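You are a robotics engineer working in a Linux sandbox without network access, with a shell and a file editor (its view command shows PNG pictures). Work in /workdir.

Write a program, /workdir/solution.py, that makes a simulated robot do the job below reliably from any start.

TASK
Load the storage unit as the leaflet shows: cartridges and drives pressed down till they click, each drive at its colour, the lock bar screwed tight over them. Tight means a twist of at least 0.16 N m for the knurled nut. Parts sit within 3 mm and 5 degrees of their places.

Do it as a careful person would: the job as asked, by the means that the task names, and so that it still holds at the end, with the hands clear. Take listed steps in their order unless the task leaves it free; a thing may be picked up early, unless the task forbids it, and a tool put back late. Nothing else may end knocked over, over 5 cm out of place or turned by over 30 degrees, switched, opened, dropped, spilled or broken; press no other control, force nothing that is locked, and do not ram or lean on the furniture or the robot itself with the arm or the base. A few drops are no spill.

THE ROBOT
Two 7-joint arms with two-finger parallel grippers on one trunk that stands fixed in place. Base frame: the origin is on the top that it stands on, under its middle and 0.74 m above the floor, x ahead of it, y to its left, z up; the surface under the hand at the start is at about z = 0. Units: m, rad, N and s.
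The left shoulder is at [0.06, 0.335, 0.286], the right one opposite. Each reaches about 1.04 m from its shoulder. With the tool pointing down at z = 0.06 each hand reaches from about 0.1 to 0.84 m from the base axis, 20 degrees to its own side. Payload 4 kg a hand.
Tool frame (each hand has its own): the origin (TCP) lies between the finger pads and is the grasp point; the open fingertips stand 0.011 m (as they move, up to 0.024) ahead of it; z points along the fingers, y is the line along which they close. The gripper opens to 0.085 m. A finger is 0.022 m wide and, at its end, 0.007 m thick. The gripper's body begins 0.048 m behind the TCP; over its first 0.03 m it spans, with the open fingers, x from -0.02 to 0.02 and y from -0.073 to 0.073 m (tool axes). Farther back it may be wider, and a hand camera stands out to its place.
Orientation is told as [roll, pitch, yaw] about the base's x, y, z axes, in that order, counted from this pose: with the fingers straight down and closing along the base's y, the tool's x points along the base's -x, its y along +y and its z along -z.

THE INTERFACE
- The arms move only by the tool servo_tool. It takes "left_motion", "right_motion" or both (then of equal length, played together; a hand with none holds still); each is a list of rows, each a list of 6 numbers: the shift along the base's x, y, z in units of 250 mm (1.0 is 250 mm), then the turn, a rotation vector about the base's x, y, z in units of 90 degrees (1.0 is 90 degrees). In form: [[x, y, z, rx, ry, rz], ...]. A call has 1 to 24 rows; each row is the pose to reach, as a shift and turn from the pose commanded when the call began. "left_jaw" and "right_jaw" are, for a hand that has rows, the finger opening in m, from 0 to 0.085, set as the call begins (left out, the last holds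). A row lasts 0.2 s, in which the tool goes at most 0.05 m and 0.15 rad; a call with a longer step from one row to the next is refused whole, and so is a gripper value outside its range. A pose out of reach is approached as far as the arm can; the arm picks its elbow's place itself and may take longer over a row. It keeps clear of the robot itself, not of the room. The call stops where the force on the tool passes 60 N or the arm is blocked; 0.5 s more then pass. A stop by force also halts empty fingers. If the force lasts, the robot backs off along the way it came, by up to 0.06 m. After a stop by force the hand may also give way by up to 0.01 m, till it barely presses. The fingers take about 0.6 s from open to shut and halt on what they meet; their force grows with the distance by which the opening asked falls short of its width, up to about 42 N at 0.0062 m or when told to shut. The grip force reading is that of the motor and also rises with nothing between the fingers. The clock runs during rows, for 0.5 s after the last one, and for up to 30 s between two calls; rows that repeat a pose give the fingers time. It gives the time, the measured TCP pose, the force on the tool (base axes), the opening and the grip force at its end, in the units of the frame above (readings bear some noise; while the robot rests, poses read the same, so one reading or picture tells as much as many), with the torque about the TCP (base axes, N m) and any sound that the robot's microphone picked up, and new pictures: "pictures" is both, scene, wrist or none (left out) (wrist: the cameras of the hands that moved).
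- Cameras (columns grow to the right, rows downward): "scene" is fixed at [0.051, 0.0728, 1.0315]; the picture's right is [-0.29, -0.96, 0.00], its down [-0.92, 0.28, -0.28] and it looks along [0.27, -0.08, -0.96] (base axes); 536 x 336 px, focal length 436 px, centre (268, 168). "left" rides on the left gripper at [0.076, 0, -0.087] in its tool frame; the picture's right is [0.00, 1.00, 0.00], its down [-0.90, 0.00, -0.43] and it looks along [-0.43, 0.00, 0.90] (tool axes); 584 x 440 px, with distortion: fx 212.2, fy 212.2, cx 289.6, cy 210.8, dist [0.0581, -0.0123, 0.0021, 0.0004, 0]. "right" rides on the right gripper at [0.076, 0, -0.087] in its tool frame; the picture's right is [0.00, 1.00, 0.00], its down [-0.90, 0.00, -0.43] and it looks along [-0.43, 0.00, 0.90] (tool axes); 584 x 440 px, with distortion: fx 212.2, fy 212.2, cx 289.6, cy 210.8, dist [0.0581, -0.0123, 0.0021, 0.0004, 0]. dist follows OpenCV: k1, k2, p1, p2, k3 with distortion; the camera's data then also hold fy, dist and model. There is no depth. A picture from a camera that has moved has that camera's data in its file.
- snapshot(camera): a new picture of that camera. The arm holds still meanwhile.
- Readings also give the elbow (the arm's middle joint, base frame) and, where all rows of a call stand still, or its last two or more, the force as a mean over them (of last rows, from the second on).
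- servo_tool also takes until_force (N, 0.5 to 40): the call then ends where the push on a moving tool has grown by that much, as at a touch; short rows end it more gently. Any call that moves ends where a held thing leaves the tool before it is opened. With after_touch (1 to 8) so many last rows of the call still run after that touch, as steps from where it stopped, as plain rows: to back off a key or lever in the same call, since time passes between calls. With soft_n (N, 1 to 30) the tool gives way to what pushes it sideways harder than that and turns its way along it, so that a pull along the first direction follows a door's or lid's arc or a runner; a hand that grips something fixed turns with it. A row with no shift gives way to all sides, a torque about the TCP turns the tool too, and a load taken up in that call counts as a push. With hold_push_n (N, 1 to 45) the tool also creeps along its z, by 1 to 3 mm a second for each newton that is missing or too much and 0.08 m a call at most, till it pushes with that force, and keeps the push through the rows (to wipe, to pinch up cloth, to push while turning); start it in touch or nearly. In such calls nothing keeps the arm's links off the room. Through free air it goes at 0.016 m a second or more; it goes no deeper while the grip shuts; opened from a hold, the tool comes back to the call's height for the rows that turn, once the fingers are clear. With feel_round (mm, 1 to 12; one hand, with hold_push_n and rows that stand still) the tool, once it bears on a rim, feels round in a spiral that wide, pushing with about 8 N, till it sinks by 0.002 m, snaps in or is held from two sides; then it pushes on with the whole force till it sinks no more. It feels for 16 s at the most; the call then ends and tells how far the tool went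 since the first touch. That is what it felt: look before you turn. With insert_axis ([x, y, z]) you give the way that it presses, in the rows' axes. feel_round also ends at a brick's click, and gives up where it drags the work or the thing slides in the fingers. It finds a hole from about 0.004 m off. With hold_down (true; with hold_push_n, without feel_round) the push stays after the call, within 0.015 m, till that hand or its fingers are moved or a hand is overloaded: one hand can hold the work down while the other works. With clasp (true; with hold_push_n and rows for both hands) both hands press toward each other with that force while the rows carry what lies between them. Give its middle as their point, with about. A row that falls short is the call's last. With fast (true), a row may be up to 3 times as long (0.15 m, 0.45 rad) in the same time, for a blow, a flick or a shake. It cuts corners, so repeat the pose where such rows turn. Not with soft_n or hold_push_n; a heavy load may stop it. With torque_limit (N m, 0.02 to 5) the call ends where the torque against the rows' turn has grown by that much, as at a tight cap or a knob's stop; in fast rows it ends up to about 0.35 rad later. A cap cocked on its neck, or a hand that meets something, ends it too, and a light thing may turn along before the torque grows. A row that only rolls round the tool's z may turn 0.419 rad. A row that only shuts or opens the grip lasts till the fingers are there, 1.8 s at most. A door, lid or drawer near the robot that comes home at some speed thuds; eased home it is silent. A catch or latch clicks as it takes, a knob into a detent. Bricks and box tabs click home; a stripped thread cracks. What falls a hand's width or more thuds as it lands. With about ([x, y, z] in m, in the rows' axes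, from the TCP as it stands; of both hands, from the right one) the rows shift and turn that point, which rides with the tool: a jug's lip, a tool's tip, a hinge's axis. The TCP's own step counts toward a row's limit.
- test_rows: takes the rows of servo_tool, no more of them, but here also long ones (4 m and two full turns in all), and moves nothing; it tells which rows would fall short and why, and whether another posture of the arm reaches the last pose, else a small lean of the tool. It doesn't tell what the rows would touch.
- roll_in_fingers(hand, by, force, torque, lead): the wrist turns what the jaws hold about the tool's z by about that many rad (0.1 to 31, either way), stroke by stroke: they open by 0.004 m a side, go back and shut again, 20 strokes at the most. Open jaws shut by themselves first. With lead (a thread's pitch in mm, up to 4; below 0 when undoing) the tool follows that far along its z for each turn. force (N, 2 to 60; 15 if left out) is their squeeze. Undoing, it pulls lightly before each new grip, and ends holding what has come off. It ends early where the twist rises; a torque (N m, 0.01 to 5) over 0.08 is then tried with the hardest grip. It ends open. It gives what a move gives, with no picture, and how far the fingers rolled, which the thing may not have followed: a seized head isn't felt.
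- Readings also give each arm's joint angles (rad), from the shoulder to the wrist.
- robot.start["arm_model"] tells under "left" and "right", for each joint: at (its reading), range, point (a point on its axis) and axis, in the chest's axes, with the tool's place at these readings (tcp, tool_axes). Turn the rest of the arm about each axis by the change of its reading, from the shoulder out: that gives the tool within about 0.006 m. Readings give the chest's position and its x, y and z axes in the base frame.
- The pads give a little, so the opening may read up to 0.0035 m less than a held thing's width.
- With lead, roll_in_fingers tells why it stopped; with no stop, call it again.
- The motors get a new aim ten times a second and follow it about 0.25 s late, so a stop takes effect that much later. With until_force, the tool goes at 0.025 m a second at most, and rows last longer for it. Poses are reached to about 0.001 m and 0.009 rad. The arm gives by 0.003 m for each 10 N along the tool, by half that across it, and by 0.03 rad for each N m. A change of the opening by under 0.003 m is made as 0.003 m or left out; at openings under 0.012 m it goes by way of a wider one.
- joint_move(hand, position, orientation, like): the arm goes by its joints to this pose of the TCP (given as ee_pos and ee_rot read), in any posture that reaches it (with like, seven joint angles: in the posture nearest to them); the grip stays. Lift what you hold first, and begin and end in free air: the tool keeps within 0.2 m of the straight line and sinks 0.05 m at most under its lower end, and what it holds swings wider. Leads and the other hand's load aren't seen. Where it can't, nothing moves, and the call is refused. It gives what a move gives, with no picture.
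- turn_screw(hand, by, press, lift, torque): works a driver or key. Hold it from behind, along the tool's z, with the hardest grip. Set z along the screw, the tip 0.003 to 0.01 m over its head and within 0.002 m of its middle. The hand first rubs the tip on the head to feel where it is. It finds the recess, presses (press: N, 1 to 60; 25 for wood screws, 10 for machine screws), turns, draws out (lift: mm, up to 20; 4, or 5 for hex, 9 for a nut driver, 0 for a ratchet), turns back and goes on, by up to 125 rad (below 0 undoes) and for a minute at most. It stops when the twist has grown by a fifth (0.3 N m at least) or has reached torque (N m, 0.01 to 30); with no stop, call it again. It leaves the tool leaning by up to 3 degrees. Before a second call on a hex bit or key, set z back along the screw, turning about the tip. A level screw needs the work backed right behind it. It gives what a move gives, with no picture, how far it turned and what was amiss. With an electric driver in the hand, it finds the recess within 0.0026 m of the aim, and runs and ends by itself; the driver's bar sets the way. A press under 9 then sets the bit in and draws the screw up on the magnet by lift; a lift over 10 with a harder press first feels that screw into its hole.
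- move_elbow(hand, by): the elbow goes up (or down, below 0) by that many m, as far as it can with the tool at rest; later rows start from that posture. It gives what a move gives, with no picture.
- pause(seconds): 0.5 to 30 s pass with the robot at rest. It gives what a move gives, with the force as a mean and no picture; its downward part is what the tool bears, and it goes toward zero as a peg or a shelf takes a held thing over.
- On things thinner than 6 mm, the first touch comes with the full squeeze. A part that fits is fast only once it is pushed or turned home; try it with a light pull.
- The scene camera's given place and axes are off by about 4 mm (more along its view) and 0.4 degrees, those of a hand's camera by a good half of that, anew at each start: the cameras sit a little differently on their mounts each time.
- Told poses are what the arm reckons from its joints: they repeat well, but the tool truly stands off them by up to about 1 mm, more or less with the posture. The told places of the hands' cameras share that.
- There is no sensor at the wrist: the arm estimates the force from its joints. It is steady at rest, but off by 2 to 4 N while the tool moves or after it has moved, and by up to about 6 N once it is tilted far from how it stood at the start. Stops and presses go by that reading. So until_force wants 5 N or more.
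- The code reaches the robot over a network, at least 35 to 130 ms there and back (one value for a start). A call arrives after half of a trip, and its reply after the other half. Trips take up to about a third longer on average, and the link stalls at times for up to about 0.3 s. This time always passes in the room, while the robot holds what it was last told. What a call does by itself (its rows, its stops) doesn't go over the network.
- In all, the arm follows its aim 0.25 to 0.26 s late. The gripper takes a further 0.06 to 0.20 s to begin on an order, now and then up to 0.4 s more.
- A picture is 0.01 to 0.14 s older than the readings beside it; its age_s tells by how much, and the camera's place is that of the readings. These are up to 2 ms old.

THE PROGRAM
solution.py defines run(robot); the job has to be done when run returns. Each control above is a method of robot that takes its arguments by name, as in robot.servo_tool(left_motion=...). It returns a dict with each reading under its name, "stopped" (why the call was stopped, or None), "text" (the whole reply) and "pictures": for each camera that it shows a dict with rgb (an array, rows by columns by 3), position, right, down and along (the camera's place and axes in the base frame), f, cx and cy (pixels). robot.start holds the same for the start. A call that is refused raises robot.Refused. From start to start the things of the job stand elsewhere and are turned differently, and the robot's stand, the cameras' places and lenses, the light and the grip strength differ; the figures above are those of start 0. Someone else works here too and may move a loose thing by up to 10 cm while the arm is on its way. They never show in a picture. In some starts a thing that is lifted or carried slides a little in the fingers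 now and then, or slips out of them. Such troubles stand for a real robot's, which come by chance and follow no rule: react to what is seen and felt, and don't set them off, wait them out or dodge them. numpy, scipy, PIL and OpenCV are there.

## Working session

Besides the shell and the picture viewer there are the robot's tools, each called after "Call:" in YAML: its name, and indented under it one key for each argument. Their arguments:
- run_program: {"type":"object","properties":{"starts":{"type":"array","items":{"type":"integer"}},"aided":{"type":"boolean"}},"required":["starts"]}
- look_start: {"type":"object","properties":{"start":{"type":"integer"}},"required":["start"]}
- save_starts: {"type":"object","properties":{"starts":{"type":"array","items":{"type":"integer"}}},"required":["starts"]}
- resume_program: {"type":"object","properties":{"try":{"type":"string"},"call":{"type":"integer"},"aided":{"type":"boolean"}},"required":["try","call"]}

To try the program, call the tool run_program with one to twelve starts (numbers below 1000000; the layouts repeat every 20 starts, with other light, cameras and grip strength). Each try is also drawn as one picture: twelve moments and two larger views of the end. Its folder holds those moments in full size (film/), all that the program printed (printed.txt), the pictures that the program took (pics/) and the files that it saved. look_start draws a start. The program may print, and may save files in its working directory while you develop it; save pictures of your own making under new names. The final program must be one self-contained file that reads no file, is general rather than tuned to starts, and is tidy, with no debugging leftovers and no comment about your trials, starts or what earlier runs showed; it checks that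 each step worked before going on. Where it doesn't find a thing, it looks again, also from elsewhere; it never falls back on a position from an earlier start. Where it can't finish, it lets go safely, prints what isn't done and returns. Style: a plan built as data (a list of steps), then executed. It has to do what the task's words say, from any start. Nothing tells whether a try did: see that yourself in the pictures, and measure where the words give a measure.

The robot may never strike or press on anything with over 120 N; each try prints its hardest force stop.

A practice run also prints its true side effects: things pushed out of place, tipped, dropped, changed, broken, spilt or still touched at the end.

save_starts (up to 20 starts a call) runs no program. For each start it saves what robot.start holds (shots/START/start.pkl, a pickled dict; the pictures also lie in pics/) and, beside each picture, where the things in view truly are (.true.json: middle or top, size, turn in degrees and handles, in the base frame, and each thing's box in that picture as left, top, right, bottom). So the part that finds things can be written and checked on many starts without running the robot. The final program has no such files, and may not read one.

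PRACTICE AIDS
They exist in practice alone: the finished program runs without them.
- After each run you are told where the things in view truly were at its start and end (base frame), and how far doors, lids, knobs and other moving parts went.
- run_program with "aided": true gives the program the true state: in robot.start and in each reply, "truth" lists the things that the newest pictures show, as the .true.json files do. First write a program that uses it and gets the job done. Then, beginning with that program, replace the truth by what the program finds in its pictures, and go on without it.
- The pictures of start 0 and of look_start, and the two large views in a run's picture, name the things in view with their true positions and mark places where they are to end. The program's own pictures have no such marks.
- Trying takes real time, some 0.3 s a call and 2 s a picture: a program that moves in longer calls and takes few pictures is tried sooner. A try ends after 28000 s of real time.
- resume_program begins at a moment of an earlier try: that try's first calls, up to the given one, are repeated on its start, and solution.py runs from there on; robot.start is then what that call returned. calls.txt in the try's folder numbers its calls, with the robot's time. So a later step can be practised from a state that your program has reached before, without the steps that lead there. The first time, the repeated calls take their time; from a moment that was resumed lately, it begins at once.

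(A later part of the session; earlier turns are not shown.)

```bash
cd /workdir; cat src/a_head.py src/b_shapes.py
```

```text
"""Loads the storage unit: two cartridges, four drives, the lock bar and its two nuts.

Every thing is a small model made of boxes and cylinders. The hand cameras find a thing
by its colours and then fit its edges to the picture; grips and set-down places are
chosen by their clearance in that model and by the arm's reach.
Units are metres and radians, except where a name or a comment says mm or degrees.
"""
import contextlib
import copy
import functools
import itertools
import warnings
from collections import Counter, namedtuple

import cv2
import numpy as np
from scipy.spatial.transform import Rotation

MM = 1e-3
EX, EY, EZ = np.eye(3)
DOWN = np.diag([-1.0, 1.0, -1.0])


class Trouble(Exception):
    """An attempt at a step has failed; the step may be tried again."""


# ---------------------------------------------------------------- poses

def pose(position=(0, 0, 0), axes=np.eye(3)):
    T = np.eye(4)
    T[:3, :3], T[:3, 3] = axes, position
    return T


def rotation(vector):
    return cv2.Rodrigues(np.asarray(vector, float))[0]


def turn(axis, degrees):
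    return rotation(unit(axis) * np.radians(degrees))


def unit(v):
    return v / (np.linalg.norm(v, axis=-1, keepdims=True) + 1e-20)


def inverse(T):
    return pose(-T[:3, :3].T @ T[:3, 3], T[:3, :3].T)


def apply(T, points):
    return np.asarray(points) @ T[:3, :3].T + T[:3, 3]


def shifted(T, by):
    return pose(T[:3, 3] + by, T[:3, :3])


def twisted(T, twist, about):
    """T shifted by twist[:3] and turned by the rotation vector twist[3:] about a point."""
    R = rotation(twist[3:])
    return pose(about + twist[:3] + R @ (T[:3, 3] - about), R @ T[:3, :3])


def rotation_between(A, B):
    return cv2.Rodrigues(B[:3, :3] @ A[:3, :3].T)[0].ravel()


def apart(A, B):
    """Distance (m) and angle (degrees) between two poses."""
    return np.linalg.norm(A[:3, 3] - B[:3, 3]), np.degrees(np.linalg.norm(rotation_between(A, B)))


def path_through(poses, step, turn_step):
    """Poses along the straight ways from the first pose through the others."""
    path = []
    for A, B in zip(poses, poses[1:]):
        twist = np.r_[B[:3, 3] - A[:3, 3], rotation_between(A, B)]
        count = int(max(np.linalg.norm(twist[:3]) / step, np.linalg.norm(twist[3:]) / turn_step)) + 1
        path += [twisted(A, twist * (i + 1) / count, A[:3, 3]) for i in range(count)]
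    return path


def swing(a, b):
    """The least rotation that takes the unit vector a to b."""
    axis = np.cross(a, b) + 1e-9 * np.cross(a, (1, 2, 3))
    return turn(axis, np.degrees(np.arctan2(np.linalg.norm(axis), a @ b)))


def angle(a, b):
    return np.degrees(np.arccos(np.clip(a @ b, -1, 1)))


def heading(T):
    return np.degrees(np.arctan2(T[1, 0], T[0, 0]))


def lean(T):
    """Degrees between a pose's z and straight up."""
    return angle(T[:3, 2], EZ)


def tool_down(position, yaw):
    return pose(position, turn(EZ, yaw) @ DOWN)


# ---------------------------------------------------------------- models of the things

COLOURS = ("plain", "table", "board", "dark", "speck", "grey", "white", "orange", "red", "yellow", "green", "blue")


class Shape:
    """Solids with sampled edges and faces. The builders take mm."""

    def __init__(self, rests=(), flips=(), firm=False):
        self.rests = rests              # orientations in which the thing can lie
        self.flips = [np.eye(4), *flips]  # poses that it is symmetric under
        self.firm = firm                # its model is true to the millimetre and no falling part shifts it
        self.round = False
        self.boxes = np.zeros((0, 2, 3))    # low and high corner of each solid
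        self.colours = []
        self.cylinders = []             # (foot, top, radius, solid)
        self.edges = np.zeros((0, 13))  # point, tangent, normals of its two faces, solid
        self.skin = np.zeros((0, 8))    # point, normal, area, colour
        self.pinches = []               # (frame between two faces that face along its y, size in it, bonus)

    def block(self, low, high, colour="plain"):
        """A box that only hides things and stands in the way."""
        self.boxes = np.r_[self.boxes, [np.sort([low, high], axis=0) * MM]]
        self.colours.append(COLOURS.index(colour))
        self.low, self.high = self.boxes.min((0, 1)), self.boxes.max((0, 1))
        self.middle = (self.low + self.high) / 2
        return self

    def box(self, low, high, colour, step=8, trim=2, weight=1.0, inset=0.0):
        """Rounded edges show `inset` inside the sharp ones."""
        self.block(low, high, colour)
        ends, axes = np.array([low, high], float), np.eye(3)
        for i, j, k in ((0, 1, 2), (1, 2, 0), (2, 0, 1)):
            for a, b in itertools.product((0, 1), repeat=2):
                line = ends + [[inset], [-inset]]
                line[:, j], line[:, k] = line[a, j], line[b, k]
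                self.line(*line, (2 * a - 1) * axes[j], (2 * b - 1) * axes[k], trim)
            size = ends[1] - ends[0]
            counts = np.maximum(2, np.round(size / step)).astype(int)
            u, v = np.meshgrid(*[ends[0, m] + (np.arange(counts[m]) + 0.5) * size[m] / counts[m] for m in (j, k)])
            for a in (0, 1):
                points = ends[a, i] * axes[i] + np.outer(u, axes[j]) + np.outer(v, axes[k])
                self.cover(points, (2 * a - 1) * axes[i], weight * size[j] * size[k] / u.size, colour)
        return self

    def cylinder(self, centre, radius, foot, top, colour):
        x, y = centre
        self.block((x - radius, y - radius, foot), (x + radius, y + radius, top), colour)
        self.cylinders.append((np.array([x, y, foot]) * MM, np.array([x, y, top]) * MM, radius * MM, len(self.boxes) - 1))
        out = spokes(12)
        for z, normal in ((foot, -EZ), (top, EZ)):
            self.ring((x, y, z), radius, normal, rim=True)
            for r in (0.5 * radius, 0.85 * radius):
                self.cover(np.array([x, y, z]) + r * out, normal, np.pi * radius ** 2 / 24, colour)
            level = z - normal[2] * (top - foot) / 4
            self.cover(np.array([x, y, level]) + radius * out, out, np.pi * radius * (top - foot) / 12, colour)
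        return self

    def line(self, a, b, normal, other, trim=1.5):
        a, b = np.asarray(a, float), np.asarray(b, float)
        length = np.linalg.norm(b - a)
        along = np.linspace(trim, length - trim, max(3, int(length / 2.5)))
        self._edge(a + np.outer(along, unit(b - a)), unit(b - a), normal, other)

    def ring(self, centre, radius, normal, rim=False):
        out = spokes(int(np.clip(4 * radius, 12, 40))) @ swing(EZ, np.abs(normal)).T
        self._edge(np.asarray(centre) + radius * out, np.cross(normal, out), normal, out if rim else normal)
        return self

    def _edge(self, points, tangent, normal, other):
        columns = [np.broadcast_to(v, points.shape) for v in (points * MM, tangent, normal, other)]
        self.edges = np.vstack([self.edges, np.c_[np.hstack(columns), np.full(len(points), len(self.boxes) - 1)]])

    def cover(self, points, normal, area, colour):
        rest = np.tile([area * MM * MM, COLOURS.index(colour)], (len(points), 1))
        self.skin = np.vstack([self.skin, np.hstack([points * MM, np.broadcast_to(normal, points.shape), rest])])

    def pinch(self, middle, axes, size, bonus=0.0):
        for flip in (np.eye(4), HALF_TURN):
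            self.pinches.append((pose(np.array(middle) * MM, axes) @ flip, np.array(size) * MM, bonus))

    def joined(self, parts):
        """This shape's solids and edges together with those of others, each at its own shift."""
        whole = Shape()
        for shape, shift in [(self, np.zeros(3)), *parts]:
            whole.edges = np.vstack([whole.edges, shape.edges + np.r_[shift, np.zeros(9), len(whole.boxes)]])
            for box in shape.boxes:
                whole.block(*(box + shift) / MM)
        return whole

    def corners(self):
        return np.array([c for box in self.boxes for c in itertools.product(*box.T)])

    def telling(self):
        """The corners of the last solid that has the thing's most telling colour."""
        return self.boxes[np.flatnonzero(np.equal(self.colours, max(self.colours)))[-1]]

    def hull(self):
        """Points all over the surface, for clearance checks."""
        return np.vstack([self.skin[:, :3], self.edges[::2, :3]])

    def like(self, T, wanted):
        """Of the poses that put the thing where T does, the one turned most like `wanted`."""
        if self.round:
            return pose(T[:3, 3], swing(wanted[:3, 2], T[:3, 2]) @ wanted[:3, :3])
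        return max((T @ flip for flip in self.flips), key=lambda F: np.trace(F[:3, :3].T @ wanted[:3, :3]))


def spokes(count):
    t = np.arange(count) * 2 * np.pi / count
    return np.c_[np.cos(t), np.sin(t), 0 * t]


HALF_TURN = pose(axes=turn(EZ, 180))


def overturned(height):
    return pose((0, 0, height * MM), turn(EY, 180))


def plug_shape(body, handle, colour, handle_colour):
    """A cartridge or drive: x across its width, z from its foot up to its handle."""
    shape = Shape(rests=(np.eye(3), turn(EX, 90), turn(EY, 90)), flips=[HALF_TURN])
    (w, t, h), (hw, ht, hh) = body, handle
    shape.box((-w / 2, -t / 2, 0), (w / 2, t / 2, h), colour, inset=0.5)
    skin = shape.skin
    under = (np.abs(skin[:, :2]) < np.array([hw, ht]) / 2 * MM).all(1) & (skin[:, 5] > 0)
    shape.skin = skin[~under]
    shape.box((-hw / 2, -ht / 2, h), (hw / 2, ht / 2, h + hh), handle_colour, step=6, weight=3, inset=0.25)
    shape.skin = shape.skin[(shape.skin[:, 5] >= 0) | (shape.skin[:, 2] < h * MM / 2)]
    for (width, thickness, height), foot in ((body, 0), (handle, h)):
        shape.pinch((0, 0, foot + height / 2), turn(EZ, 90), (thickness, width, height), bonus=0.2)
        shape.pinch((0, 0, foot + height / 2), np.eye(3), (width, thickness, height))
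    return shape


def repaint(shape, chosen, colour):
    """Gives another colour to a patch of both broad faces; `chosen` takes x and z in mm."""
    skin = shape.skin
    skin[(np.abs(skin[:, 4]) > 0.5) & chosen(skin[:, 0] / MM, skin[:, 2] / MM), 7] = COLOURS.index(colour)
    return shape


def fan_shape():
    shape = plug_shape((62, 26, 89), (34, 12, 15), "grey", "orange")
    for s in (1, -1):
        shape.ring((0, 13 * s, 48), 26.8, s * EY)
    return shape


def drive_shape(colour):
    """Each broad face of a caddy shows the drive's grey plate with a white label on it."""
    shape = plug_shape((73.8, 15, 101.7), (44.1, 13.6, 14.3), colour, colour)
    for s, (x, foot, top) in itertools.product((1, -1), ((33.2, 2, 92.8), (26.2, 26.2, 84.6))):
        corners = np.array([(-x, 7.4 * s, foot), (x, 7.4 * s, foot), (x, 7.4 * s, top), (-x, 7.4 * s, top)])
        for a, b in zip(corners, np.roll(corners, 1, axis=0)):
            shape.line(a, b, s * EY, s * EY, trim=3)
    repaint(shape, lambda x, z: z < 101, "grey")
    shape.skin[shape.skin[:, 7] == COLOURS.index("grey"), 6] *= 0.3
    return shape


POSTS = (60, -60)           # along the case's y, mm
BOARD_TOP, CASE_TOP, SEAT, SHOULDER, STUD_TOP = 6 * MM, 86 * MM, 16 * MM, 133 * MM, 150 * MM
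BAR_HEIGHT, NUT_HEIGHT, THREAD_PITCH = 10 * MM, 14 * MM, 0.8
DRIVES = ("green", "red", "blue", "yellow")
DRIVE_BAYS = (36, 12, -12, -36)
CARTRIDGE_BAYS = {"power": -92, "fan": 92}


def bar_shape():
    shape = Shape(rests=(np.eye(3), turn(EY, 90)), flips=[HALF_TURN, overturned(10), overturned(10) @ HALF_TURN])
    shape.box((-11, -72, 0), (11, 72, 10), "white", step=6, trim=3)
    for y in POSTS:
        shape.ring((0, y, 10), 2.3, EZ).ring((0, y, 0), 2.3, -EZ)
    shape.pinch((0, 0, 5), turn(EZ, 90), (144, 22, 10))
    return shape


def nut_shape():
    """A knurled head on a narrower collar."""
    shape = Shape(rests=(np.eye(3), turn(EX, 90), turn(EX, 180)), flips=[pose(axes=turn(EZ, a)) for a in range(45, 360, 45)])
    shape.round = True
    for yaw in range(0, 180, 15):
        shape.pinch((0, 0, 9), turn(EZ, yaw), (8, 23.6, 10))
    shape.pinch((0, 0, 7), turn(EX, 90), (12, 14, 12))
    shape.cylinder((0, 0), 8, 0, 4, "speck").ring((0, 0, 0), 2.3, -EZ)
    return shape.cylinder((0, 0), 11.8, 4, 14, "speck").ring((0, 0, 14), 2.3, EZ)


def case_shape():
    """The origin is on the table under the case's middle; its labelled front faces -x."""
    shape = Shape(firm=True)
    outline = Shape().box((-52, -116, 6), (52, 116, 86), "dark", step=16, trim=7)
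    shape.edges, shape.skin = outline.edges[outline.edges[:, 2] > 85 * MM], outline.skin
    bays = [(-92, 56.7, 32.6), *((y, 74.7, 15.7) for y in sorted(DRIVE_BAYS)), (92, 62.7, 26.6)]
    shape.block((-52, -116, 6), (52, 116, 16), "dark")
    for (y, length, width), inward in itertools.product(bays, (EX, -EX, EY, -EY)):
        half = np.array([length, width, 0]) / 2
        middle, along = np.array([0, y, 84.5]) - inward * half, np.abs(np.cross(inward, EZ)) * half
        # A bay has a sunken rim; seen from beyond it, the lip above that rim is the edge.
        sight, lip = unit(1.5 * inward + 0.85 * EZ), middle - 0.85 * inward + 1.5 * EZ
        shape.line(middle - along, middle + along, sight, sight)
        shape.line(lip - along, lip + along, -sight, -sight)
    faces = [-116, *(y + s * width / 2 for y, _, width in bays for s in (-1, 1)), 116]
    for near, far in zip(faces[::2], faces[1::2]):
        shape.block((-52, near, 6), (52, far, 86), "dark")
    for s in (1, -1):
        shape.block((37.4 * s, -116, 6), (52 * s, 116, 86), "dark")
        for y, length, width in (bays[0], bays[-1]):
            shape.block((length / 2 * s, y - width / 2, 6), (52 * s, y + width / 2, 86), "dark")
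    for y in POSTS:
        shape.block((-6, y - 6, 86), (6, y + 6, 133), "white").block((-3, y - 3, 133), (3, y + 3, 150), "white")
    return shape


def board_shape():
    """The job board. Its origin is on the table under its middle."""
    shape = Shape(firm=True).block((-160, -420, -1), (160, 420, 6), "board")
    for out, along in ((EX, EY), (-EX, EY), (EY, EX), (-EY, EX)):
        middle, half = out * (160, 420, 0) + 6 * EZ, along * (150, 410, 0)
        shape.line(middle - half, middle + half, EZ, EZ)
    return shape


def nests_shape():
    """The nests and the bar's rests on the board."""
    shape = Shape(firm=True)
    nests = [(35, -180, 62, 26), (35, -270, 56, 32)] + [(0, y, 74, 15) for y in (164, 216, 268, 320)]
    for (x, y, length, width), s in itertools.product(nests, (1, -1)):
        a, b = length / 2 + 1.2, width / 2 + 1.2
        shape.block((x + s * a, y - b - 6.5, 6), (x + s * (a + 6.5), y + b + 6.5, 15), "dark")
        shape.block((x - a, y + s * b, 6), (x + a, y + s * (b + 6.5), 15), "dark")
    for y in (-258, -182):
        shape.block((-93, y - 6, 6), (-57, y + 6, 15), "dark")
    return shape


def leaflet_shape():
    """The leaning sheet, with some room for its sideways place, from its foot on the table."""
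    return Shape().block((0, -255, 0), (150, 255, 300))


def walls_shape():
    """What lies behind and left of the board and is to be kept clear of."""
    return Shape().block((360, -900, 0), (600, 900, 1200)).block((-500, 630, 0), (600, 900, 1200))


def trunk_shape():
    """The camera mast and the two arm bases."""
    shape = Shape().block((-50, -50, 0), (50, 50, 70)).block((-200, -28, 0), (62, 28, 125))
    for y, (a, b) in itertools.product((335, -335), ((50, 20), (36, 36), (20, 50))):
        shape.block((60 - a, y - b, 0), (60 + a, y + b, 340))
    return shape


LEAFLET_ON_BOARD = pose((174 * MM, 0, 0), turn(EY, 27))
SHAPES = {"case": case_shape(), "board": board_shape(), "nests": nests_shape(), "leaflet": leaflet_shape(),
          "walls": walls_shape(), "trunk": trunk_shape(),
          "table": Shape(firm=True).block((-300, -900, -50), (900, 900, 0), "table"),
          "fan": fan_shape(), "power": plug_shape((56.4, 32, 89), (34, 11.6, 15), "white", "dark"),
          "bar": bar_shape(), "nut 1": nut_shape(), "nut 2": nut_shape(),
          **{colour: drive_shape(colour) for colour in DRIVES}}
FULL_OPENING = 0.085


def fingertip(opening):
    """How far the fingertips stand ahead of the TCP; the linkage swings them out as they shut."""
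    return np.sqrt(0.0571 ** 2 - (opening / 2 - 0.005) ** 2) - 0.0327


def gripper_boxes(opening):
    """Palm, wrist, fingers and linkage in the tool's frame: corners and a spacing for points, in mm."""
    y, tip = opening / 2 / MM, fingertip(opening) / MM
    knuckle, elbow = y + 32, max(y + 32, 63 + 0.13 * y)
    boxes = [((-19, -42, -98), (19, 42, -49), 9), ((-42, -42, -135), (42, 42, -94), 17),
             ((-52, -52, -360), (52, 52, -130), 35)]
    for s in (1, -1):
        boxes += [((-11, s * y, tip - 38), (11, s * (y + 7), tip), 6),
                  ((-8, s * (y + 7), tip - 44), (8, s * (y + 13.5), tip - 6), 8),
                  ((-18, s * y, tip - 46), (18, s * (y + 14), tip - 36), 10),
                  ((-19, s * min(y, 22), -85), (19, s * (y + 14), tip - 46), 14),
                  ((-14, s * y, tip - 60), (14, s * (0.7 * knuckle + 0.3 * elbow), tip - 43), 10),
                  ((-15, s * 22, tip - 75), (15, s * (0.3 * knuckle + 0.7 * elbow), tip - 60), 15),
                  ((-15, s * 22, tip - 104), (15, s * elbow, tip - 75), 15)]
    return boxes


def gripper_shape(opening):
    shape = Shape()
    for low, high, _ in gripper_boxes(opening):
        shape.block(low, high)
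    return shape


@functools.lru_cache(maxsize=None)
def gripper_points(opening, width):
    """Points on the gripper and its camera, as wide as at `opening` and as long as when shut on `width`."""
    points = []
    for low, high, step in gripper_boxes(opening) + [((42, -28, -130), (100, 28, -75), 15)]:
        lines = [np.linspace(a, b, int(np.ceil(abs(b - a) / step)) + 1) for a, b in zip(low, high)]
        grid = np.stack(np.meshgrid(*lines), -1).reshape(-1, 3)
        points.append(grid[(np.isclose(grid, low) | np.isclose(grid, high)).any(1)])
    return np.vstack(points) * MM + (fingertip(width) - fingertip(opening)) * EZ


def ray_depth(origins, rays, boxes, margin=0.0):
    """For each box and ray: how far the ray goes till it enters the box; infinite where it misses."""
    origins, slowness = np.atleast_2d(origins), 1 / (np.atleast_2d(rays) + 1e-12)
    near, far = 0, np.inf
    for i in range(3):
        a = (boxes[:, :1, i] - margin - origins[:, i]) * slowness[:, i]
        b = (boxes[:, 1:, i] + margin - origins[:, i]) * slowness[:, i]
        near, far = np.maximum(near, np.minimum(a, b)), np.minimum(far, np.maximum(a, b))
    return np.where(near < far, near, np.inf)


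def clearance(points, poses, things, enough=0.01):
    """For each pose of a set of points: their least distance to the things, up to `enough`; below 0 inside one."""
    poses, points = np.reshape(poses, (-1, 4, 4)), points.astype(np.float32)
    least = np.full(len(poses), enough)
    for (shape, T), first in itertools.product(things, range(0, len(poses), 200)):
        local = (inverse(T) @ poses[first:first + 200]).astype(np.float32)
        x, y, z = (local[:, :3, :3] @ points.T + local[:, :3, 3:]).transpose(1, 0, 2)
        (x0, y0, z0), (x1, y1, z1) = shape.low - enough, shape.high + enough
        near = np.nonzero((x > x0) & (x < x1) & (y > y0) & (y < y1) & (z > z0) & (z < z1))
        if len(near[0]):
            local, distances = np.array([x[near], y[near], z[near]]), []
            for low, high in shape.boxes:
                d = np.maximum(low[:, None] - local, local - high[:, None])
                distances.append(np.linalg.norm(np.maximum(d, 0), axis=0) + np.minimum(d.max(0), 0))
            np.minimum.at(least, first + near[0], np.min(distances, axis=0))
    return least


def floor_under(points, things):
    """The height of the highest level surface under each point."""
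    tops = np.zeros(len(points))
    above = np.c_[points[:, :2], np.full(len(points), 0.2)]
    for shape, T in things:
        if np.abs(T[2, :3]).max() > 0.995:
            tops = np.maximum(tops, 0.2 - ray_depth(apply(inverse(T), above), -T[2, :3], shape.boxes).min(0))
    return tops
```

```bash
cd /workdir; cat src/d_arm.py src/e_grips.py
```

```text
# ---------------------------------------------------------------- arms

TRAVEL = 0.30               # a height at which an empty hand is clear of everything on the table
JOINT_MARGINS = np.array([0.5, 0.2, 0.5, 0.04, 0.4, 0.08, 0.2])
LINK_RADIUS = 0.05


def raised(T, height=TRAVEL):
    return shifted(T, max(0, height - T[2, 3]) * EZ)


class Joints:
    """An arm's kinematics, to tell beforehand from which posture it can follow a path."""

    def __init__(self, start, side):
        model = start["arm_model"][side]
        self.chest = pose(start["chest position"], np.transpose(start["chest axes"]))
        self.at, self.points, self.axes = (np.array(model[key]) for key in ("at", "point", "axis"))
        self.low, self.high = np.transpose(model["range"])
        self.home = pose(model["tcp"], Rotation.from_matrix(np.transpose(model["tool_axes"])).as_matrix())
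        self.room = []          # the things that the links are to keep clear of
        self.shoulder = apply(self.chest, self.points[1])
        self.wrist = apply(inverse(self.home), self.points[5])
        bends = (self.high[3] - JOINT_MARGINS[3], self.low[3] + 0.3)
        self.span = [np.linalg.norm(self.forward(np.eye(7)[3] * bend)[2][5] - self.shoulder) for bend in bends]

    def spans(self, tool):
        """Tells whether the wrist is neither too near to the shoulder nor too far from it."""
        return self.span[0] < np.linalg.norm(apply(tool, self.wrist) - self.shoulder) < self.span[1]

    def forward(self, q):
        """The tool's pose, its Jacobian and the joints' places."""
        R, p = self.chest[:3, :3], self.chest[:3, 3]
        points, axes = np.zeros((2, 7, 3))
        for i in range(7):
            points[i], axes[i] = R @ self.points[i] + p, R @ self.axes[i]
            R = R @ rotation(self.axes[i] * (q[i] - self.at[i]))
            p = points[i] - R @ self.points[i]
        tool = pose(p, R) @ self.home
        return tool, np.hstack([np.cross(axes, tool[:3, 3] - points), axes]).T, points

    def solve(self, target, q, rounds):
        """Joint angles near q that reach a pose, and the joints' places; None if there are none."""
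        for _ in range(rounds):
            tool, J, points = self.forward(q)
            error = np.r_[target[:3, 3] - tool[:3, 3], rotation_between(tool, target)]
            if np.abs(error).max() < 0.004:
                return q, points
            step = J.T @ np.linalg.solve(J @ J.T + 1e-4 * np.eye(6), error)
            q = q + step / max(1, np.abs(step).max() / 0.4)
        return None, None

    def follow(self, path, q):
        """Along a path, as far as it is reached: how far the joints stay from their limits, and the links from the room."""
        spares, links = [], []
        for T in path:
            q, points = self.solve(T, q, 6)
            if q is None:
                break
            spares.append((np.minimum(q - self.low, self.high - q) - JOINT_MARGINS).min())
            links += map(pose, points[3:])
        rooms = clearance(np.zeros((1, 3)), links, self.room, 0.3).reshape(-1, 4).min(1, initial=1) - LINK_RADIUS
        return np.array(spares), rooms

    def posture(self, poses):
        """The joint angles for the first pose from which the others are reached best, or None."""
        path, inward = poses[:1] + path_through(poses, 0.05, 0.2), self.axes[0, 2]
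        x, y, _ = poses[0][:3, 3] - self.shoulder
        bearing, yaw = inward * np.arctan2(y, x), inward * np.radians(heading(poses[0] @ pose(axes=DOWN)))
        best, most = None, 0
        for swivel in (0, 0.6, -0.6, 1.2, -1.2):
            seed = np.array([bearing + 0.6 * swivel, 0.4, 0.8 * swivel, 1.7, 0, 1.1, np.pi - bearing + yaw])
            q, _ = self.solve(poses[0], seed, 40)
            if q is not None:
                q = (q + np.pi) % (2 * np.pi) - np.pi
                spares, rooms = self.follow(path, q)
                if len(spares) == len(path) and rooms.min() > 0.03 and spares.min() > most:
                    best, most = q, spares.min()
                if most > 0.15:
                    break
        return best


class Arm:
    """One arm with its gripper and camera."""

    def __init__(self, robot, side):
        self.robot, self.side, self.sign = robot, side, 1 if side == "left" else -1
        self.joints = Joints(robot.start, side)
        self.rest = tool_down((0.38, self.sign * 0.40, 0.36), self.sign * 60)
        self.sounds = ""
        self.note(robot.start)
        self.camera = Camera(robot.start["pictures"][side], self.tool)

    def note(self, reply):
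        axes = Rotation.from_euler("xyz", reply[self.side + "_ee_rot"]).as_matrix()
        self.tool = pose(reply[self.side + "_ee_pos"], axes @ DOWN)
        self.angles = np.array(reply[self.side + "_joint angles"])
        self.gap = min(reply[self.side + "_finger_gap"], FULL_OPENING)
        self.sounds += str(reply.get("heard", ""))
        return reply

    def call(self, control, **arguments):
        try:
            return self.note(control(**arguments))
        except self.robot.Refused as refusal:
            raise Trouble(f"the robot refused: {refusal}") from refusal

    def rows(self, poses):
        steps = [np.r_[(T[:3, 3] - self.tool[:3, 3]) / 0.25, rotation_between(self.tool, T) / (np.pi / 2)] for T in poses]
        return {self.side + "_motion": np.array(steps).tolist()}

    def servo(self, poses, jaw=None, **options):
        if jaw is not None:
            options[self.side + "_jaw"] = float(np.clip(jaw, 0, FULL_OPENING))
        return self.call(self.robot.servo_tool, **self.rows(poses), **options)

    def mind_elbow(self, target):
        """Raises the elbow if it would swing into a wall on the way to a pose."""
        for _ in range(3):
            rooms = self.joints.follow([self.tool] + path_through([self.tool, target], 0.03, 0.07), self.angles)[1]
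            if len(rooms) == 0 or rooms.min() > min(0, rooms[0] - 5 * MM):
                return
            log('elbow', rooms.min(), self.joints.forward(self.angles)[2][3])
            self.call(self.robot.move_elbow, hand=self.side, by=0.08)
        raise Trouble(f"the {self.side} elbow has no room")

    def move(self, target, step, **options):
        """Goes straight to a pose. Tells whether something stopped the hand on the way."""
        self.mind_elbow(target)
        path = path_through([self.tool, target], step, 3.2 * step)
        return any(self.servo(path[i:i + 20], **options)["stopped"] for i in range(0, len(path), 20))

    def go(self, target, step=0.04, jaw=None):
        for _ in range(2):
            if self.move(target, step, jaw=jaw):
                break
            distance, degrees = apart(self.tool, target)
            if distance < 5 * MM and degrees < 4:
                return
        raise Trouble(f"the {self.side} hand was stopped on its way")

    def settle(self, target, jaw=None):
        """Goes to a nearby pose as exactly as the arm can."""
        for _ in range(3):
            self.go(target, 0.02, jaw)
            distance, degrees = apart(self.tool, target)
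            if distance < 0.4 * MM and degrees < 0.3:
                return

    def touch(self, target, force):
        """Goes slowly till the push has grown by `force`. Tells whether it has."""
        return self.move(target, 5 * MM, until_force=force)

    def jaw(self, opening):
        self.servo([self.tool], opening)

    def look(self, jaw=None):
        reply = self.servo([self.tool], jaw, pictures="wrist")
        return View(self.camera, reply["pictures"][self.side]["rgb"], self.tool, self.gap)

    def rise(self):
        """Lifts the hand to the travel height. If it sticks, the wrist's joints are turned off their ends."""
        for margin in (0, 0, 0.5, 0.9):
            if self.tool[2, 3] > TRAVEL - 5 * MM:
                return
            eased = np.r_[self.angles[:4], np.clip(self.angles, self.joints.low + margin, self.joints.high - margin)[4:]]
            change = rotation_between(self.joints.forward(self.angles)[0], self.joints.forward(eased)[0])
            self.move(raised(twisted(self.tool, np.r_[0, 0, 0, change], self.tool[:3, 3])), 0.04)
        if self.tool[2, 3] < TRAVEL - 0.04:
            raise Trouble(f"the {self.side} hand can't rise")

    def can_follow(self, poses):
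        return self.side + " hand would fall short" not in self.robot.test_rows(**self.rows(poses))

    def swing_to(self, poses, posture):
        """Goes by the joints to the first pose. Tells whether the robot agrees that it can follow the others."""
        self.rise()
        orientation = Rotation.from_matrix(poses[0][:3, :3] @ DOWN).as_euler("xyz")
        try:
            reply = self.note(self.robot.joint_move(hand=self.side, position=poses[0][:3, 3].tolist(),
                                                    orientation=orientation.tolist(), like=posture.tolist()))
            return not reply["stopped"] and self.can_follow(poses)
        except self.robot.Refused as refusal:
            log('refused', refusal)
            return False

    def park(self):
        if apart(self.tool, self.rest)[0] > 0.02 and not self.swing_to([self.rest], self.joints.posture([self.rest])):
            self.go(self.rest)
# ---------------------------------------------------------------- grips

Grip = namedtuple("Grip", "tool width opening merit kind")    # the tool's pose is in the part's frame
PAD = np.array([(x, 0, -z) for x in range(-10, 11, 2) for z in range(1, 38, 2)]) * MM
FIRM_AREA = 400 * MM * MM
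LEAST_ROOM = 1.5 * MM
MOST_LEAN = 62              # of the tool, degrees


def with_room(grips, T, things):
    """The grips that fit between the things when their part is at T; more room adds to their merit."""
    fitting = []
    for (opening, width), group in itertools.groupby(sorted(grips, key=lambda g: (g.opening, g.width)),
                                                     key=lambda g: (g.opening, g.width)):
        group = list(group)
        rooms = clearance(gripper_points(opening, width), T @ np.array([g.tool for g in group]), things, 6 * MM)
        fitting += [g._replace(merit=g.merit + 0.3 * min(room / (3 * MM), 1) + 0.1 * room / (6 * MM))
                    for g, room in zip(group, rooms) if room > LEAST_ROOM]
    return sorted(fitting, key=lambda g: -g.merit)


def grips_on(shape, T, straight):
    """Grips from above on a part at T. Straight ones lie along the part's own middle line."""
    grips = []
    for index, (frame, size, bonus) in enumerate(shape.pinches):
        width, (half_side, _, half_height) = size[1], size / 2
        if abs((T @ frame)[2, 1]) > 0.6 or (straight and frame[2, 2] < 0.9):
            continue
        for pitch in [0] if straight else range(-165, 181, 15):
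            axes = turn(EY, pitch) @ DOWN
            tilt = 180 - lean(T @ frame @ pose(axes=axes))
            if tilt > MOST_LEAN or (T @ frame)[2, :3] @ axes[:, 0] < -0.3 and not straight:
                continue
            sides = [0] if straight else np.linspace(-half_side, half_side, 5 + 2 * int(half_side / (12 * MM)))
            heights = np.arange(-half_height - 2 * MM, half_height, 1 * MM if straight else min(4 * MM, half_height / 3))
            for side, height in itertools.product(sides, heights):
                pad = apply(pose((side, 0, height), axes), PAD)
                touching = pad[(np.abs(pad) <= size / 2).all(1)]
                area = len(touching) * 4 * MM * MM
                if area < 0.3 * min(FIRM_AREA, size[0] * size[2]):
                    continue
                lever = T[:3, :3] @ (apply(frame, touching.mean(0)) - shape.middle)
                merit = bonus + np.sqrt(min(area / FIRM_AREA, 1)) - np.linalg.norm(lever * (6, 6, 2)) - tilt / 400
                tool = frame @ pose((side, 0, height), axes) @ pose(-fingertip(width) * EZ)
                for spare in (14 * MM, 8 * MM):
                    grips.append(Grip(tool, width, min(width + spare, FULL_OPENING), merit, (index, pitch)))
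    return with_room(grips, np.eye(4), [(shape, np.eye(4))])
```

```bash
cd /workdir; cat src/f_bench.py src/g_moves.py
```

```text
# ---------------------------------------------------------------- the bench

CASE_SLACK = np.array([8 * MM, 8 * MM, 0.3 * MM, 1e-5, 1e-5, 0.15])
ALONG_Z = np.array([0.3 * MM, 0.3 * MM, 8 * MM, 0.005, 0.005, 0.002])
ZONES = [(0, -0.25), (0, 0.25), (-0.14, 0), (0.1, 0), (0, -0.5), (0, 0.48), (-0.16, -0.22), (-0.16, 0.22)]


def facing(point, yaw, height):
    """The pose, fingers down, from which the hand's camera has a point in the middle of its picture."""
    ahead = 0.475 * (height + 0.087 - point[2]) - 0.076
    return tool_down(np.r_[point[:2], height] - turn(EZ, yaw) @ (ahead, 0, 0), yaw)


class Bench:
    """What is known to stand where, and the looking that keeps that knowledge true."""

    def __init__(self, robot):
        self.arms = [Arm(robot, "right"), Arm(robot, "left")]
        self.fixed = {"table": np.eye(4), "trunk": np.eye(4)}
        self.case = None
        self.loose = {}     # poses in the base frame
        self.fitted = {}    # poses in the case's frame
        self.lost = {}      # where each missing part was last
        self.sought = set()             # missing parts that have been looked for everywhere
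        self.failures = Counter()       # of grips, by part and pair of faces

    def things(self, *but):
        poses = {**self.fixed, "case": self.case, **self.loose, **{n: self.case @ T for n, T in self.fitted.items()}}
        return [(SHAPES[name], T) for name, T in poses.items() if name not in but and T is not None]

    def middle(self, name):
        return apply(self.loose[name], SHAPES[name].middle)

    def nearest_arms(self, point):
        return sorted(self.arms, key=lambda arm: np.linalg.norm(arm.joints.shoulder - point))

    def enter(self, arm, poses):
        """Brings a hand to the first of some poses so that it can follow the others. Tells whether it could."""
        posture = arm.joints.posture(poses)
        if posture is None:
            return False
        for other in self.arms:
            if other is not arm:
                other.park()
        return arm.swing_to(poses, posture)

    def look_from(self, arm, poses):
        """Pictures from those of the poses that are free and in reach."""
        views = []
        for T in poses:
            free = clearance(gripper_points(FULL_OPENING, 0), T, self.things())[0] >= 0.01
            if free and self.enter(arm, [raised(T), T]):
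                arm.go(T, jaw=FULL_OPENING)
                views.append(arm.look())
        return views

    def look_around(self, point, arms=None):
        """Pictures of a place from three sides; from higher up while a tall part may be standing on others."""
        height = 0.28 if any(SHAPES[name].high[2] > 0.05 for name in self.lost) else 0.22
        for arm in arms or self.nearest_arms(point):
            views = self.look_from(arm, [facing(point, arm.sign * yaw, height) for yaw in (0, 90, 175)])
            if len(views) > 1:
                return views
        return []

    # the case

    def find_case(self, arm):
        """Looks for the case from high up. Gives the picture that shows it."""
        for y in (-0.05, -0.2, 0.1):
            for view in self.look_from(arm, [facing(np.array([0.45, y, 0]), 0, 0.31)]):
                case, support = find_case([view])
                log('find_case', case[:3, 3], heading(case), support)
                if support > LEAST_SUPPORT:
                    self.case = pose(case[:3, 3] * (1, 1, 0), case[:3, :3])
                    return view
        raise Trouble("the case can't be found")

    def look_at_case(self, arms=None):
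        return self.look_around(apply(self.case, CASE_TOP * EZ), arms)

    def survey_case(self):
        """Finds the case and the board, and measures each hand's camera on the case. Gives the pictures."""
        seen = []
        for arm in self.arms:
            first = self.find_case(arm)
            self.place_board(seen + [first])
            views = self.look_at_case([arm])
            self.case, support = calibrate(views + [first], self.case, [])
            log('calibrated', arm.side, self.case[:3, 3], heading(self.case), support, len(views), arm.camera.mount[:3, 3])
            if support < 0.7 or not views:
                raise Trouble(f"the {arm.side} hand's pictures of the case don't agree")
            seen += views
        self.place_board(seen)
        return seen

    def place_board(self, views):
        starts = [pose(self.case[:3, 3] * (1, 1, 0) + x * EX) for x in np.arange(-0.1, 0.101, 0.02)]
        board, support = max((fit(views, SHAPES["board"], T, [(SHAPES["case"], self.case)], RESTING, reaches=(8, 5, 3, 2))
                              for T in starts), key=lambda f: f[1])
        log('board', board[:3, 3], heading(board), support)
        self.fixed.update(board=board, nests=board, walls=board, leaflet=board @ LEAFLET_ON_BOARD)
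        for arm in self.arms:
            arm.joints.room = [(SHAPES[name], self.fixed[name]) for name in ("walls", "leaflet", "table")]

    def bay_colours(self):
        """Reads the labels on the case's front."""
        for arm, ahead in itertools.product(self.arms, (-0.04, -0.06)):
            for view in self.look_from(arm, [self.case @ tool_down((ahead, 0, 0.2), 0)]):
                self.track_case([view])
                order = read_labels(view, self.case, self.things())
                if order:
                    return order
        raise Trouble("the colours of the bays can't be read")

    def track_case(self, views):
        """Fits the case anew, together with the parts in it, since it stands loose on the board."""
        whole = SHAPES["case"].joined([(SHAPES[name], T[:3, 3]) for name, T in self.fitted.items()])
        things = self.things("case", *self.fitted)
        case, support = fit(views, whole, self.case, things, CASE_SLACK)
        if support < 0.68:
            case, support = fit_case(views, whole, self.case, things, CASE_SLACK)
        log('case', (case[:3, 3] - self.case[:3, 3]) * 1e3, case[2, 3] * 1e3, heading(case), support)
        if support < LEAST_SUPPORT:
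            raise Trouble("the case isn't where it was")
        self.case = case

    def regain_case(self):
        """Fresh pictures of the case, which is searched for if it has been moved."""
        try:
            views = self.look_at_case()
            self.track_case(views)
        except Trouble:
            self.find_case(self.arms[0])
            views = self.look_at_case()
            self.track_case(views)
        return views

    def height_in_place(self, name, place, views):
        """How far above its place in the case a part stands; None if it isn't there."""
        shape, things, goal = SHAPES[name], self.things(name), self.case @ place
        T, support = max((fit(views, shape, shifted(goal, lift * MM * EZ), things, ALONG_Z, reaches=(3, 2, 1.5, 1.5))
                          for lift in (0, 5, 10, 15)), key=lambda f: f[1])
        identity = Clues(views, shape, things).identity(T)
        log('in place', name, (T[:3, 3] - goal[:3, 3]) * 1e3, apart(T, goal)[1], support, identity)
        there = np.linalg.norm((T - goal)[:2, 3]) < 3 * MM and apart(T, goal)[1] < 8
        return T[2, 3] - goal[2, 3] if there and support > LEAST_SUPPORT and identity > -0.3 else None

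    # the loose parts

    def zones(self):
        return [apply(self.fixed["board"], (x, y, 0)) for x, y in ZONES]

    def lose(self, name, point):
        self.loose.pop(name, None)
        self.fitted.pop(name, None)
        self.sought.discard(name)
        self.lost[name] = point

    def search(self, name, views, point, radius):
        """Searches some pictures for a part around a place. Tells whether it was found."""
        if name not in self.lost:
            self.lose(name, point)
        grid = np.arange(-radius, radius, 7 * MM) + CHANCE.uniform(0, 7 * MM)
        spots = np.stack(np.meshgrid(point[0] + grid, point[1] + grid, [0.0]), -1).reshape(-1, 3)
        spots[:, 2] = floor_under(spots, self.things())
        spots = spots[(spots[:, 2] < 0.16) & (spots[:, 0] > 0)]
        T = search(views, SHAPES[name], self.things(), spots) if views else None
        if T is not None:
            self.loose[name] = T
            del self.lost[name]
        log('search', name, None if T is None else (self.middle(name), lean(T)))
        return T is not None

    def survey_parts(self, case_views):
        """Looks for every part where parts of its kind are laid out."""
        right, left, front = self.zones()[:3]
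        for point, names in ((right, ("power", "fan", "bar")), (left, DRIVES), (front, ("nut 1", "nut 2"))):
            views = case_views if point is front else self.look_around(point)
            for name in names:
                self.search(name, views, point, 0.4)
            self.refresh(views, names)

    def look_for(self, name):
        """Looks for a missing part where it was last, and then everywhere else."""
        self.sought.add(name)
        last = self.lost[name] * (1, 1, 0)
        for point in [last] + sorted(self.zones(), key=lambda zone: np.linalg.norm(zone - last)):
            views = self.look_around(point)
            self.refresh(views, self.near(point))
            if self.search(name, views, point, 0.3):
                return self.refresh(views, self.near(self.middle(name)))

    def locate(self, name):
        """Makes sure that a part's place is known. Other missing parts are looked for too, since they may be in the way."""
        for other in [*(self.lost.keys() - self.sought - {name}), name]:
            if other in self.lost:
                self.look_for(other)
        if name in self.lost:
            raise Trouble("it can't be found")

    def near(self, point):
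        return [name for name in self.loose if np.linalg.norm((self.middle(name) - point)[:2]) < 0.17]

    def refresh(self, views, names):
        """Fits loose parts anew; one that the last picture of it doesn't bear out is searched for."""
        for name in filter(self.loose.__contains__, names):
            shape, T, things = SHAPES[name], self.loose[name], self.things(name)
            shown = [view for view in views if len(view.edge_points(shape, T, things)[0]) > 0.15 * len(shape.edges)]
            if shown:
                sighting = refine(shown, shape, T, things)
                latest = fit(shown[-1:], shape, sighting.pose, things, FREE / 20, reaches=(2, 1.5))[1]
                log('refresh', name, len(shown), (apply(sighting.pose, shape.middle) - self.middle(name)) * 1e3, lean(sighting.pose), sighting.support, latest, sighting.flat)
                if min(sighting.support, latest) > LEAST_SUPPORT:
                    self.loose[name] = shape.like(sighting.pose, T)
                else:
                    self.search(name, shown[-1:], self.middle(name), 0.15)

    def free_spots(self, name, point):
        """A few places on the board with much room around them, nearer ones first."""
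        grid = np.array(list(itertools.product(np.arange(-0.12, 0.121, 0.02), np.arange(-0.38, 0.381, 0.02), [BOARD_TOP])))
        spots = [pose(spot) for spot in apply(self.fixed["board"], grid)
                 if spot[0] > 0.2 and all(np.linalg.norm((spot - arm.joints.shoulder)[:2]) > 0.29 for arm in self.arms)]
        room = clearance(8 * MM * EZ[None], spots, self.things(name, "table", "board"), 0.085)
        spots, chosen = np.array(spots)[:, :3, 3], []
        for spot in spots[np.argsort(0.08 * np.linalg.norm(spots - point, axis=1) - room)]:
            if len(chosen) < 4 and all(np.linalg.norm(spot - other) > 0.07 for other in chosen):
                chosen.append(spot)
        return chosen
# ---------------------------------------------------------------- choosing a move

Move = namedtuple("Move", "purpose arm grip goal poses")
CARRY_ROOM = 12 * MM
SAG = 15 * MM               # how far a part may slide down in the fingers and still clear everything
UPRIGHT_MERIT = 0.45
CROSSING = 0.22             # how far a hand may go over to the other side
LONGEST_SHOVE, BEHIND = 0.12, 22 * MM       # a shove begins so far behind the part
MOST_TURN = 160             # degrees; nearer to a half turn it is unsure which way round the hand would go


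def strain(arm, tool):
    """A rough cost of a pose for an arm: 0 in front of its shoulder with the camera toward the other arm."""
    if arm.sign * tool[1, 3] < -CROSSING or not (arm.joints.spans(tool) and arm.joints.spans(raised(tool))):
        return np.inf
    easy = tool_down(arm.joints.shoulder + 0.3 * EX, arm.sign * 90)
    return 0.5 * np.linalg.norm((tool - easy)[:2, 3]) + apart(tool, easy)[1] / 1000


def best_of_each_kind(grips):
    return list({grip.kind: grip for grip in reversed(grips)}.values())


def route(shape, grip, start, end, things):
    """Tool poses that lift a part, carry it as low as is clear and lower it; None if the way is barred."""
    hand = gripper_points(grip.opening, grip.width)
    upward = (clearance(hand, path_through([raised(T), T], 0.015, 1)[:-1], things).min(initial=0) for T in (start, end))
    if apart(start, end)[1] > MOST_TURN or min(upward) < 0:
        return None
    load = np.vstack([hand, apply(inverse(grip.tool), shape.hull())])
    for height in np.arange(max(start[2, 3], end[2, 3]) + 0.02, 0.42, 0.015):
        lifted, over = raised(start, height), raised(end, height)
        if clearance(load, [lifted] + path_through([lifted, over], 0.012, 0.1), things, 2 * CARRY_ROOM).min() > CARRY_ROOM:
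            return [start, shifted(lifted, SAG * EZ), shifted(over, SAG * EZ), end]
    return None


def restings(shape, grips):
    """The ways to put a part down with these grips: merit, grip and pose, but for its yaw. A nut rights itself."""
    for index, group in itertools.groupby(sorted(grips, key=lambda g: g.kind), key=lambda g: g.kind[0]):
        group = list(group)
        for quarter, askew in itertools.product(range(4), (0, 25, -25) if shape.round else (0,)):
            level = turn(EY, 90 * quarter) @ shape.pinches[index][0][:3, :3].T
            T = pose(axes=turn(EY, askew) @ level)
            T = shifted(T, -lowest(shape, T) * EZ)
            if level[2, 2] > 0.9 or not askew and any(abs(level[2] @ rest[2]) > 0.9 or shape.round for rest in shape.rests):
                steep = [grip for grip in group if 180 - lean(T @ grip.tool) <= MOST_LEAN]
                for grip in best_of_each_kind(with_room(steep, T, [(SHAPES["table"], np.eye(4))])):
                    yield grip.merit + UPRIGHT_MERIT * T[2, 2] - abs(askew) / 250, grip, T


def set_downs(bench, arm, name, grip, resting, spots):
    """Poses in which a part so held can be put on the spots."""
    shape, things = SHAPES[name], bench.things(name)
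    for spot in spots:
        goals = [pose(axes=turn(EZ, yaw)) @ resting for yaw in range(0, 360, 30)]
        goals = [shifted(T, spot - apply(T, shape.middle) * (1, 1, 0)) for T in goals]
        strains = np.array([strain(arm, T @ grip.tool) for T in goals])
        goals = np.array(goals)[np.argsort(strains)[:min(7, np.isfinite(strains).sum())]]
        hand_room = clearance(gripper_points(grip.opening, grip.width), goals @ grip.tool, things)
        part_room = clearance(shape.hull(), goals, bench.things(name, "board", "table"))
        yield from goals[(hand_room > LEAST_ROOM) & (part_room > 8 * MM)][:4]


def direct_ways(bench, name, grips, place):
    """Arm, grip and goal for taking a part to its place in one go, best first."""
    shape, T, goal = SHAPES[name], bench.loose[name], bench.case @ place
    grips = [grip for grip in grips if -0.01 < grip.tool[2, 0] < 0.75 and grip.tool[2, 2] < 0]
    grips = best_of_each_kind(with_room(grips, goal, bench.things(name)))
    ways = [(strain(arm, T @ grip.tool) + 2 * strain(arm, goal @ flip @ grip.tool) - grip.merit, arm, grip, goal @ flip)
            for arm in bench.arms for grip in grips for flip in shape.flips if flip[2, 2] > 0]
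    return [way[1:] for way in sorted(ways, key=lambda w: w[0])[:40] if way[0] < np.inf]


def roundabout_ways(bench, name, grips, upright):
    """Arm, grip and goal for standing a part up on a free spot, or else for laying it down there."""
    T, spots = bench.loose[name], bench.free_spots(name, bench.middle(name))
    ways = [(strain(arm, T @ grip.tool) - merit, arm, grip, resting)
            for merit, grip, resting in restings(SHAPES[name], grips) if (resting[2, 2] > 0.5) == upright
            for arm in bench.arms]
    for cost, arm, grip, resting in sorted(ways, key=lambda w: w[0])[:60]:
        if cost < np.inf and arm.joints.posture([raised(T @ grip.tool), T @ grip.tool]) is not None:
            for goal in set_downs(bench, arm, name, grip, resting, spots):
                yield arm, grip, goal


def carries(purpose, bench, name, ways):
    """The moves for those ways that are clear and in reach."""
    for arm, grip, goal in ways:
        poses = route(SHAPES[name], grip, bench.loose[name] @ grip.tool, goal @ grip.tool, bench.things(name))
        if poses:
            poses = [raised(poses[1]), *poses, raised(poses[-1])]
            if arm.joints.posture(poses) is not None:
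                yield Move(purpose, arm, grip, goal, poses)


def slides_to_room(bench, name, grips):
    """Shifts along the floor after which more of the grips would have room, best first."""
    shape, T, things = SHAPES[name], bench.loose[name], bench.things(name)
    lifted, spots, rated = shifted(T, 2 * MM * EZ), bench.free_spots(name, bench.middle(name)), []
    least = min(0, clearance(shape.hull(), lifted, things)[0]) - 1 * MM
    for way in spokes(24):
        shifts = np.outer(np.arange(0.01, 0.205, 0.01), way)
        free = clearance(shape.hull(), [shifted(lifted, shift) for shift in shifts], things) > least
        free &= floor_under(bench.middle(name) + shifts, things) > lowest(shape, T) - 0.02
        options = []
        for shift in shifts[np.logical_and.accumulate(free)][2::3]:
            goal = shifted(T, shift)
            count = sum(min(strain(arm, goal @ grip.tool) for arm in bench.arms) < np.inf for grip in with_room(grips, goal, things))
            aside = min(np.linalg.norm(bench.middle(name) + shift - spot) for spot in spots)
            if count:
                options.append((count / len(grips) - 3 * np.linalg.norm(shift) - aside, shift))
        rated += sorted(options, key=lambda o: -o[0])[:1]
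    return [shift * min(1, LONGEST_SHOVE / np.linalg.norm(shift)) for _, shift in sorted(rated, key=lambda r: -r[0])]


def shoves(bench, name, grips):
    """Moves in which the shut fingers push a part to where it can be gripped; the bar on its side is tipped over."""
    shape, T, things, hand = SHAPES[name], bench.loose[name], bench.things(name), gripper_points(0, 0)
    hull = apply(T, shape.hull())
    if grips:
        shifts, height = slides_to_room(bench, name, best_of_each_kind(grips)), hull[:, 2].min() + 4 * MM
    else:
        shifts, height = [s * 0.025 * unit(T[:3, 2] * (1, 1, 0)) for s in (1, -1)], hull[:, 2].max() - 6 * MM
    for shift in shifts:
        way, ways = unit(shift), []
        for aside, yaw, pitch in itertools.product((0, 12, -12, 24, -24), range(0, 360, 30), (0, 20, -20)):
            middle = bench.middle(name) + aside * MM * np.cross(EZ, way)
            met = hull[(np.abs((hull - middle) @ np.cross(EZ, way)) < 5 * MM) & (hull[:, 2] < height + 0.03)]
            if len(met):
                tips = np.r_[(middle + (((met - middle) @ way).min() - BEHIND) * way)[:2], height + abs(pitch) / 5 * MM]
                axes = swing(EX, way) @ turn(EZ, yaw) @ turn(EY, pitch) @ DOWN
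                start = pose(tips, axes) @ pose(-fingertip(0) * EZ)
                cost = abs(aside) / 30 + abs(pitch) / 200 + 0.1 * (yaw % 90 > 0)
                ways += [(cost + strain(arm, start) + strain(arm, shifted(start, shift)), arm, start) for arm in bench.arms]
        ways = [w for w in sorted(ways, key=lambda w: w[0]) if w[0] < np.inf]
        room = clearance(hand, [start for _, _, start in ways], bench.things())
        for (_, arm, start), _ in itertools.islice(filter(lambda w: w[1] > LEAST_ROOM, zip(ways, room)), 25):
            end = shifted(start, shift + (BEHIND - 10 * MM) * way)
            poses = [raised(start), start, end, raised(end)]
            if clearance(hand, path_through(poses, 0.01, 1), things).min() > LEAST_ROOM and arm.joints.posture(poses) is not None:
                yield Move("shove", arm, Grip(inverse(T) @ start, 0, 0, 0, None), shifted(T, shift), poses)


def moves(bench, name, place, detours=True):
    """The moves that bring a loose part on, best first. A detour must end where a better move can begin."""
    shape = SHAPES[name]
    T = bench.loose[name] = max((bench.loose[name] @ flip for flip in shape.flips), key=lambda F: round(F[2, 2], 3))
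    for straight in (True, False):
        every = [grip._replace(merit=grip.merit - 0.3 * max(0, bench.failures[name, grip.kind[0] // 2] - 1))
                 for grip in grips_on(shape, T, straight)]
        grips = with_room(every, T, bench.things(name))
        yield from carries("fit", bench, name, direct_ways(bench, name, grips, place))
    yield from carries("set down", bench, name, roundabout_ways(bench, name, grips, True))
    if detours:
        tried, later = [], copy.copy(bench)
        for move in carries("set down", bench, name, roundabout_ways(bench, name, grips, False)):
            if all(differ(shape, move.goal, goal, 0.03, 20) for goal in tried + [T]):
                tried.append(move.goal)
                later.loose = {**bench.loose, name: move.goal}
                if next(moves(later, name, place, False), None):
                    yield move
            if len(tried) > 12:
                break
        yield from shoves(bench, name, every)
```

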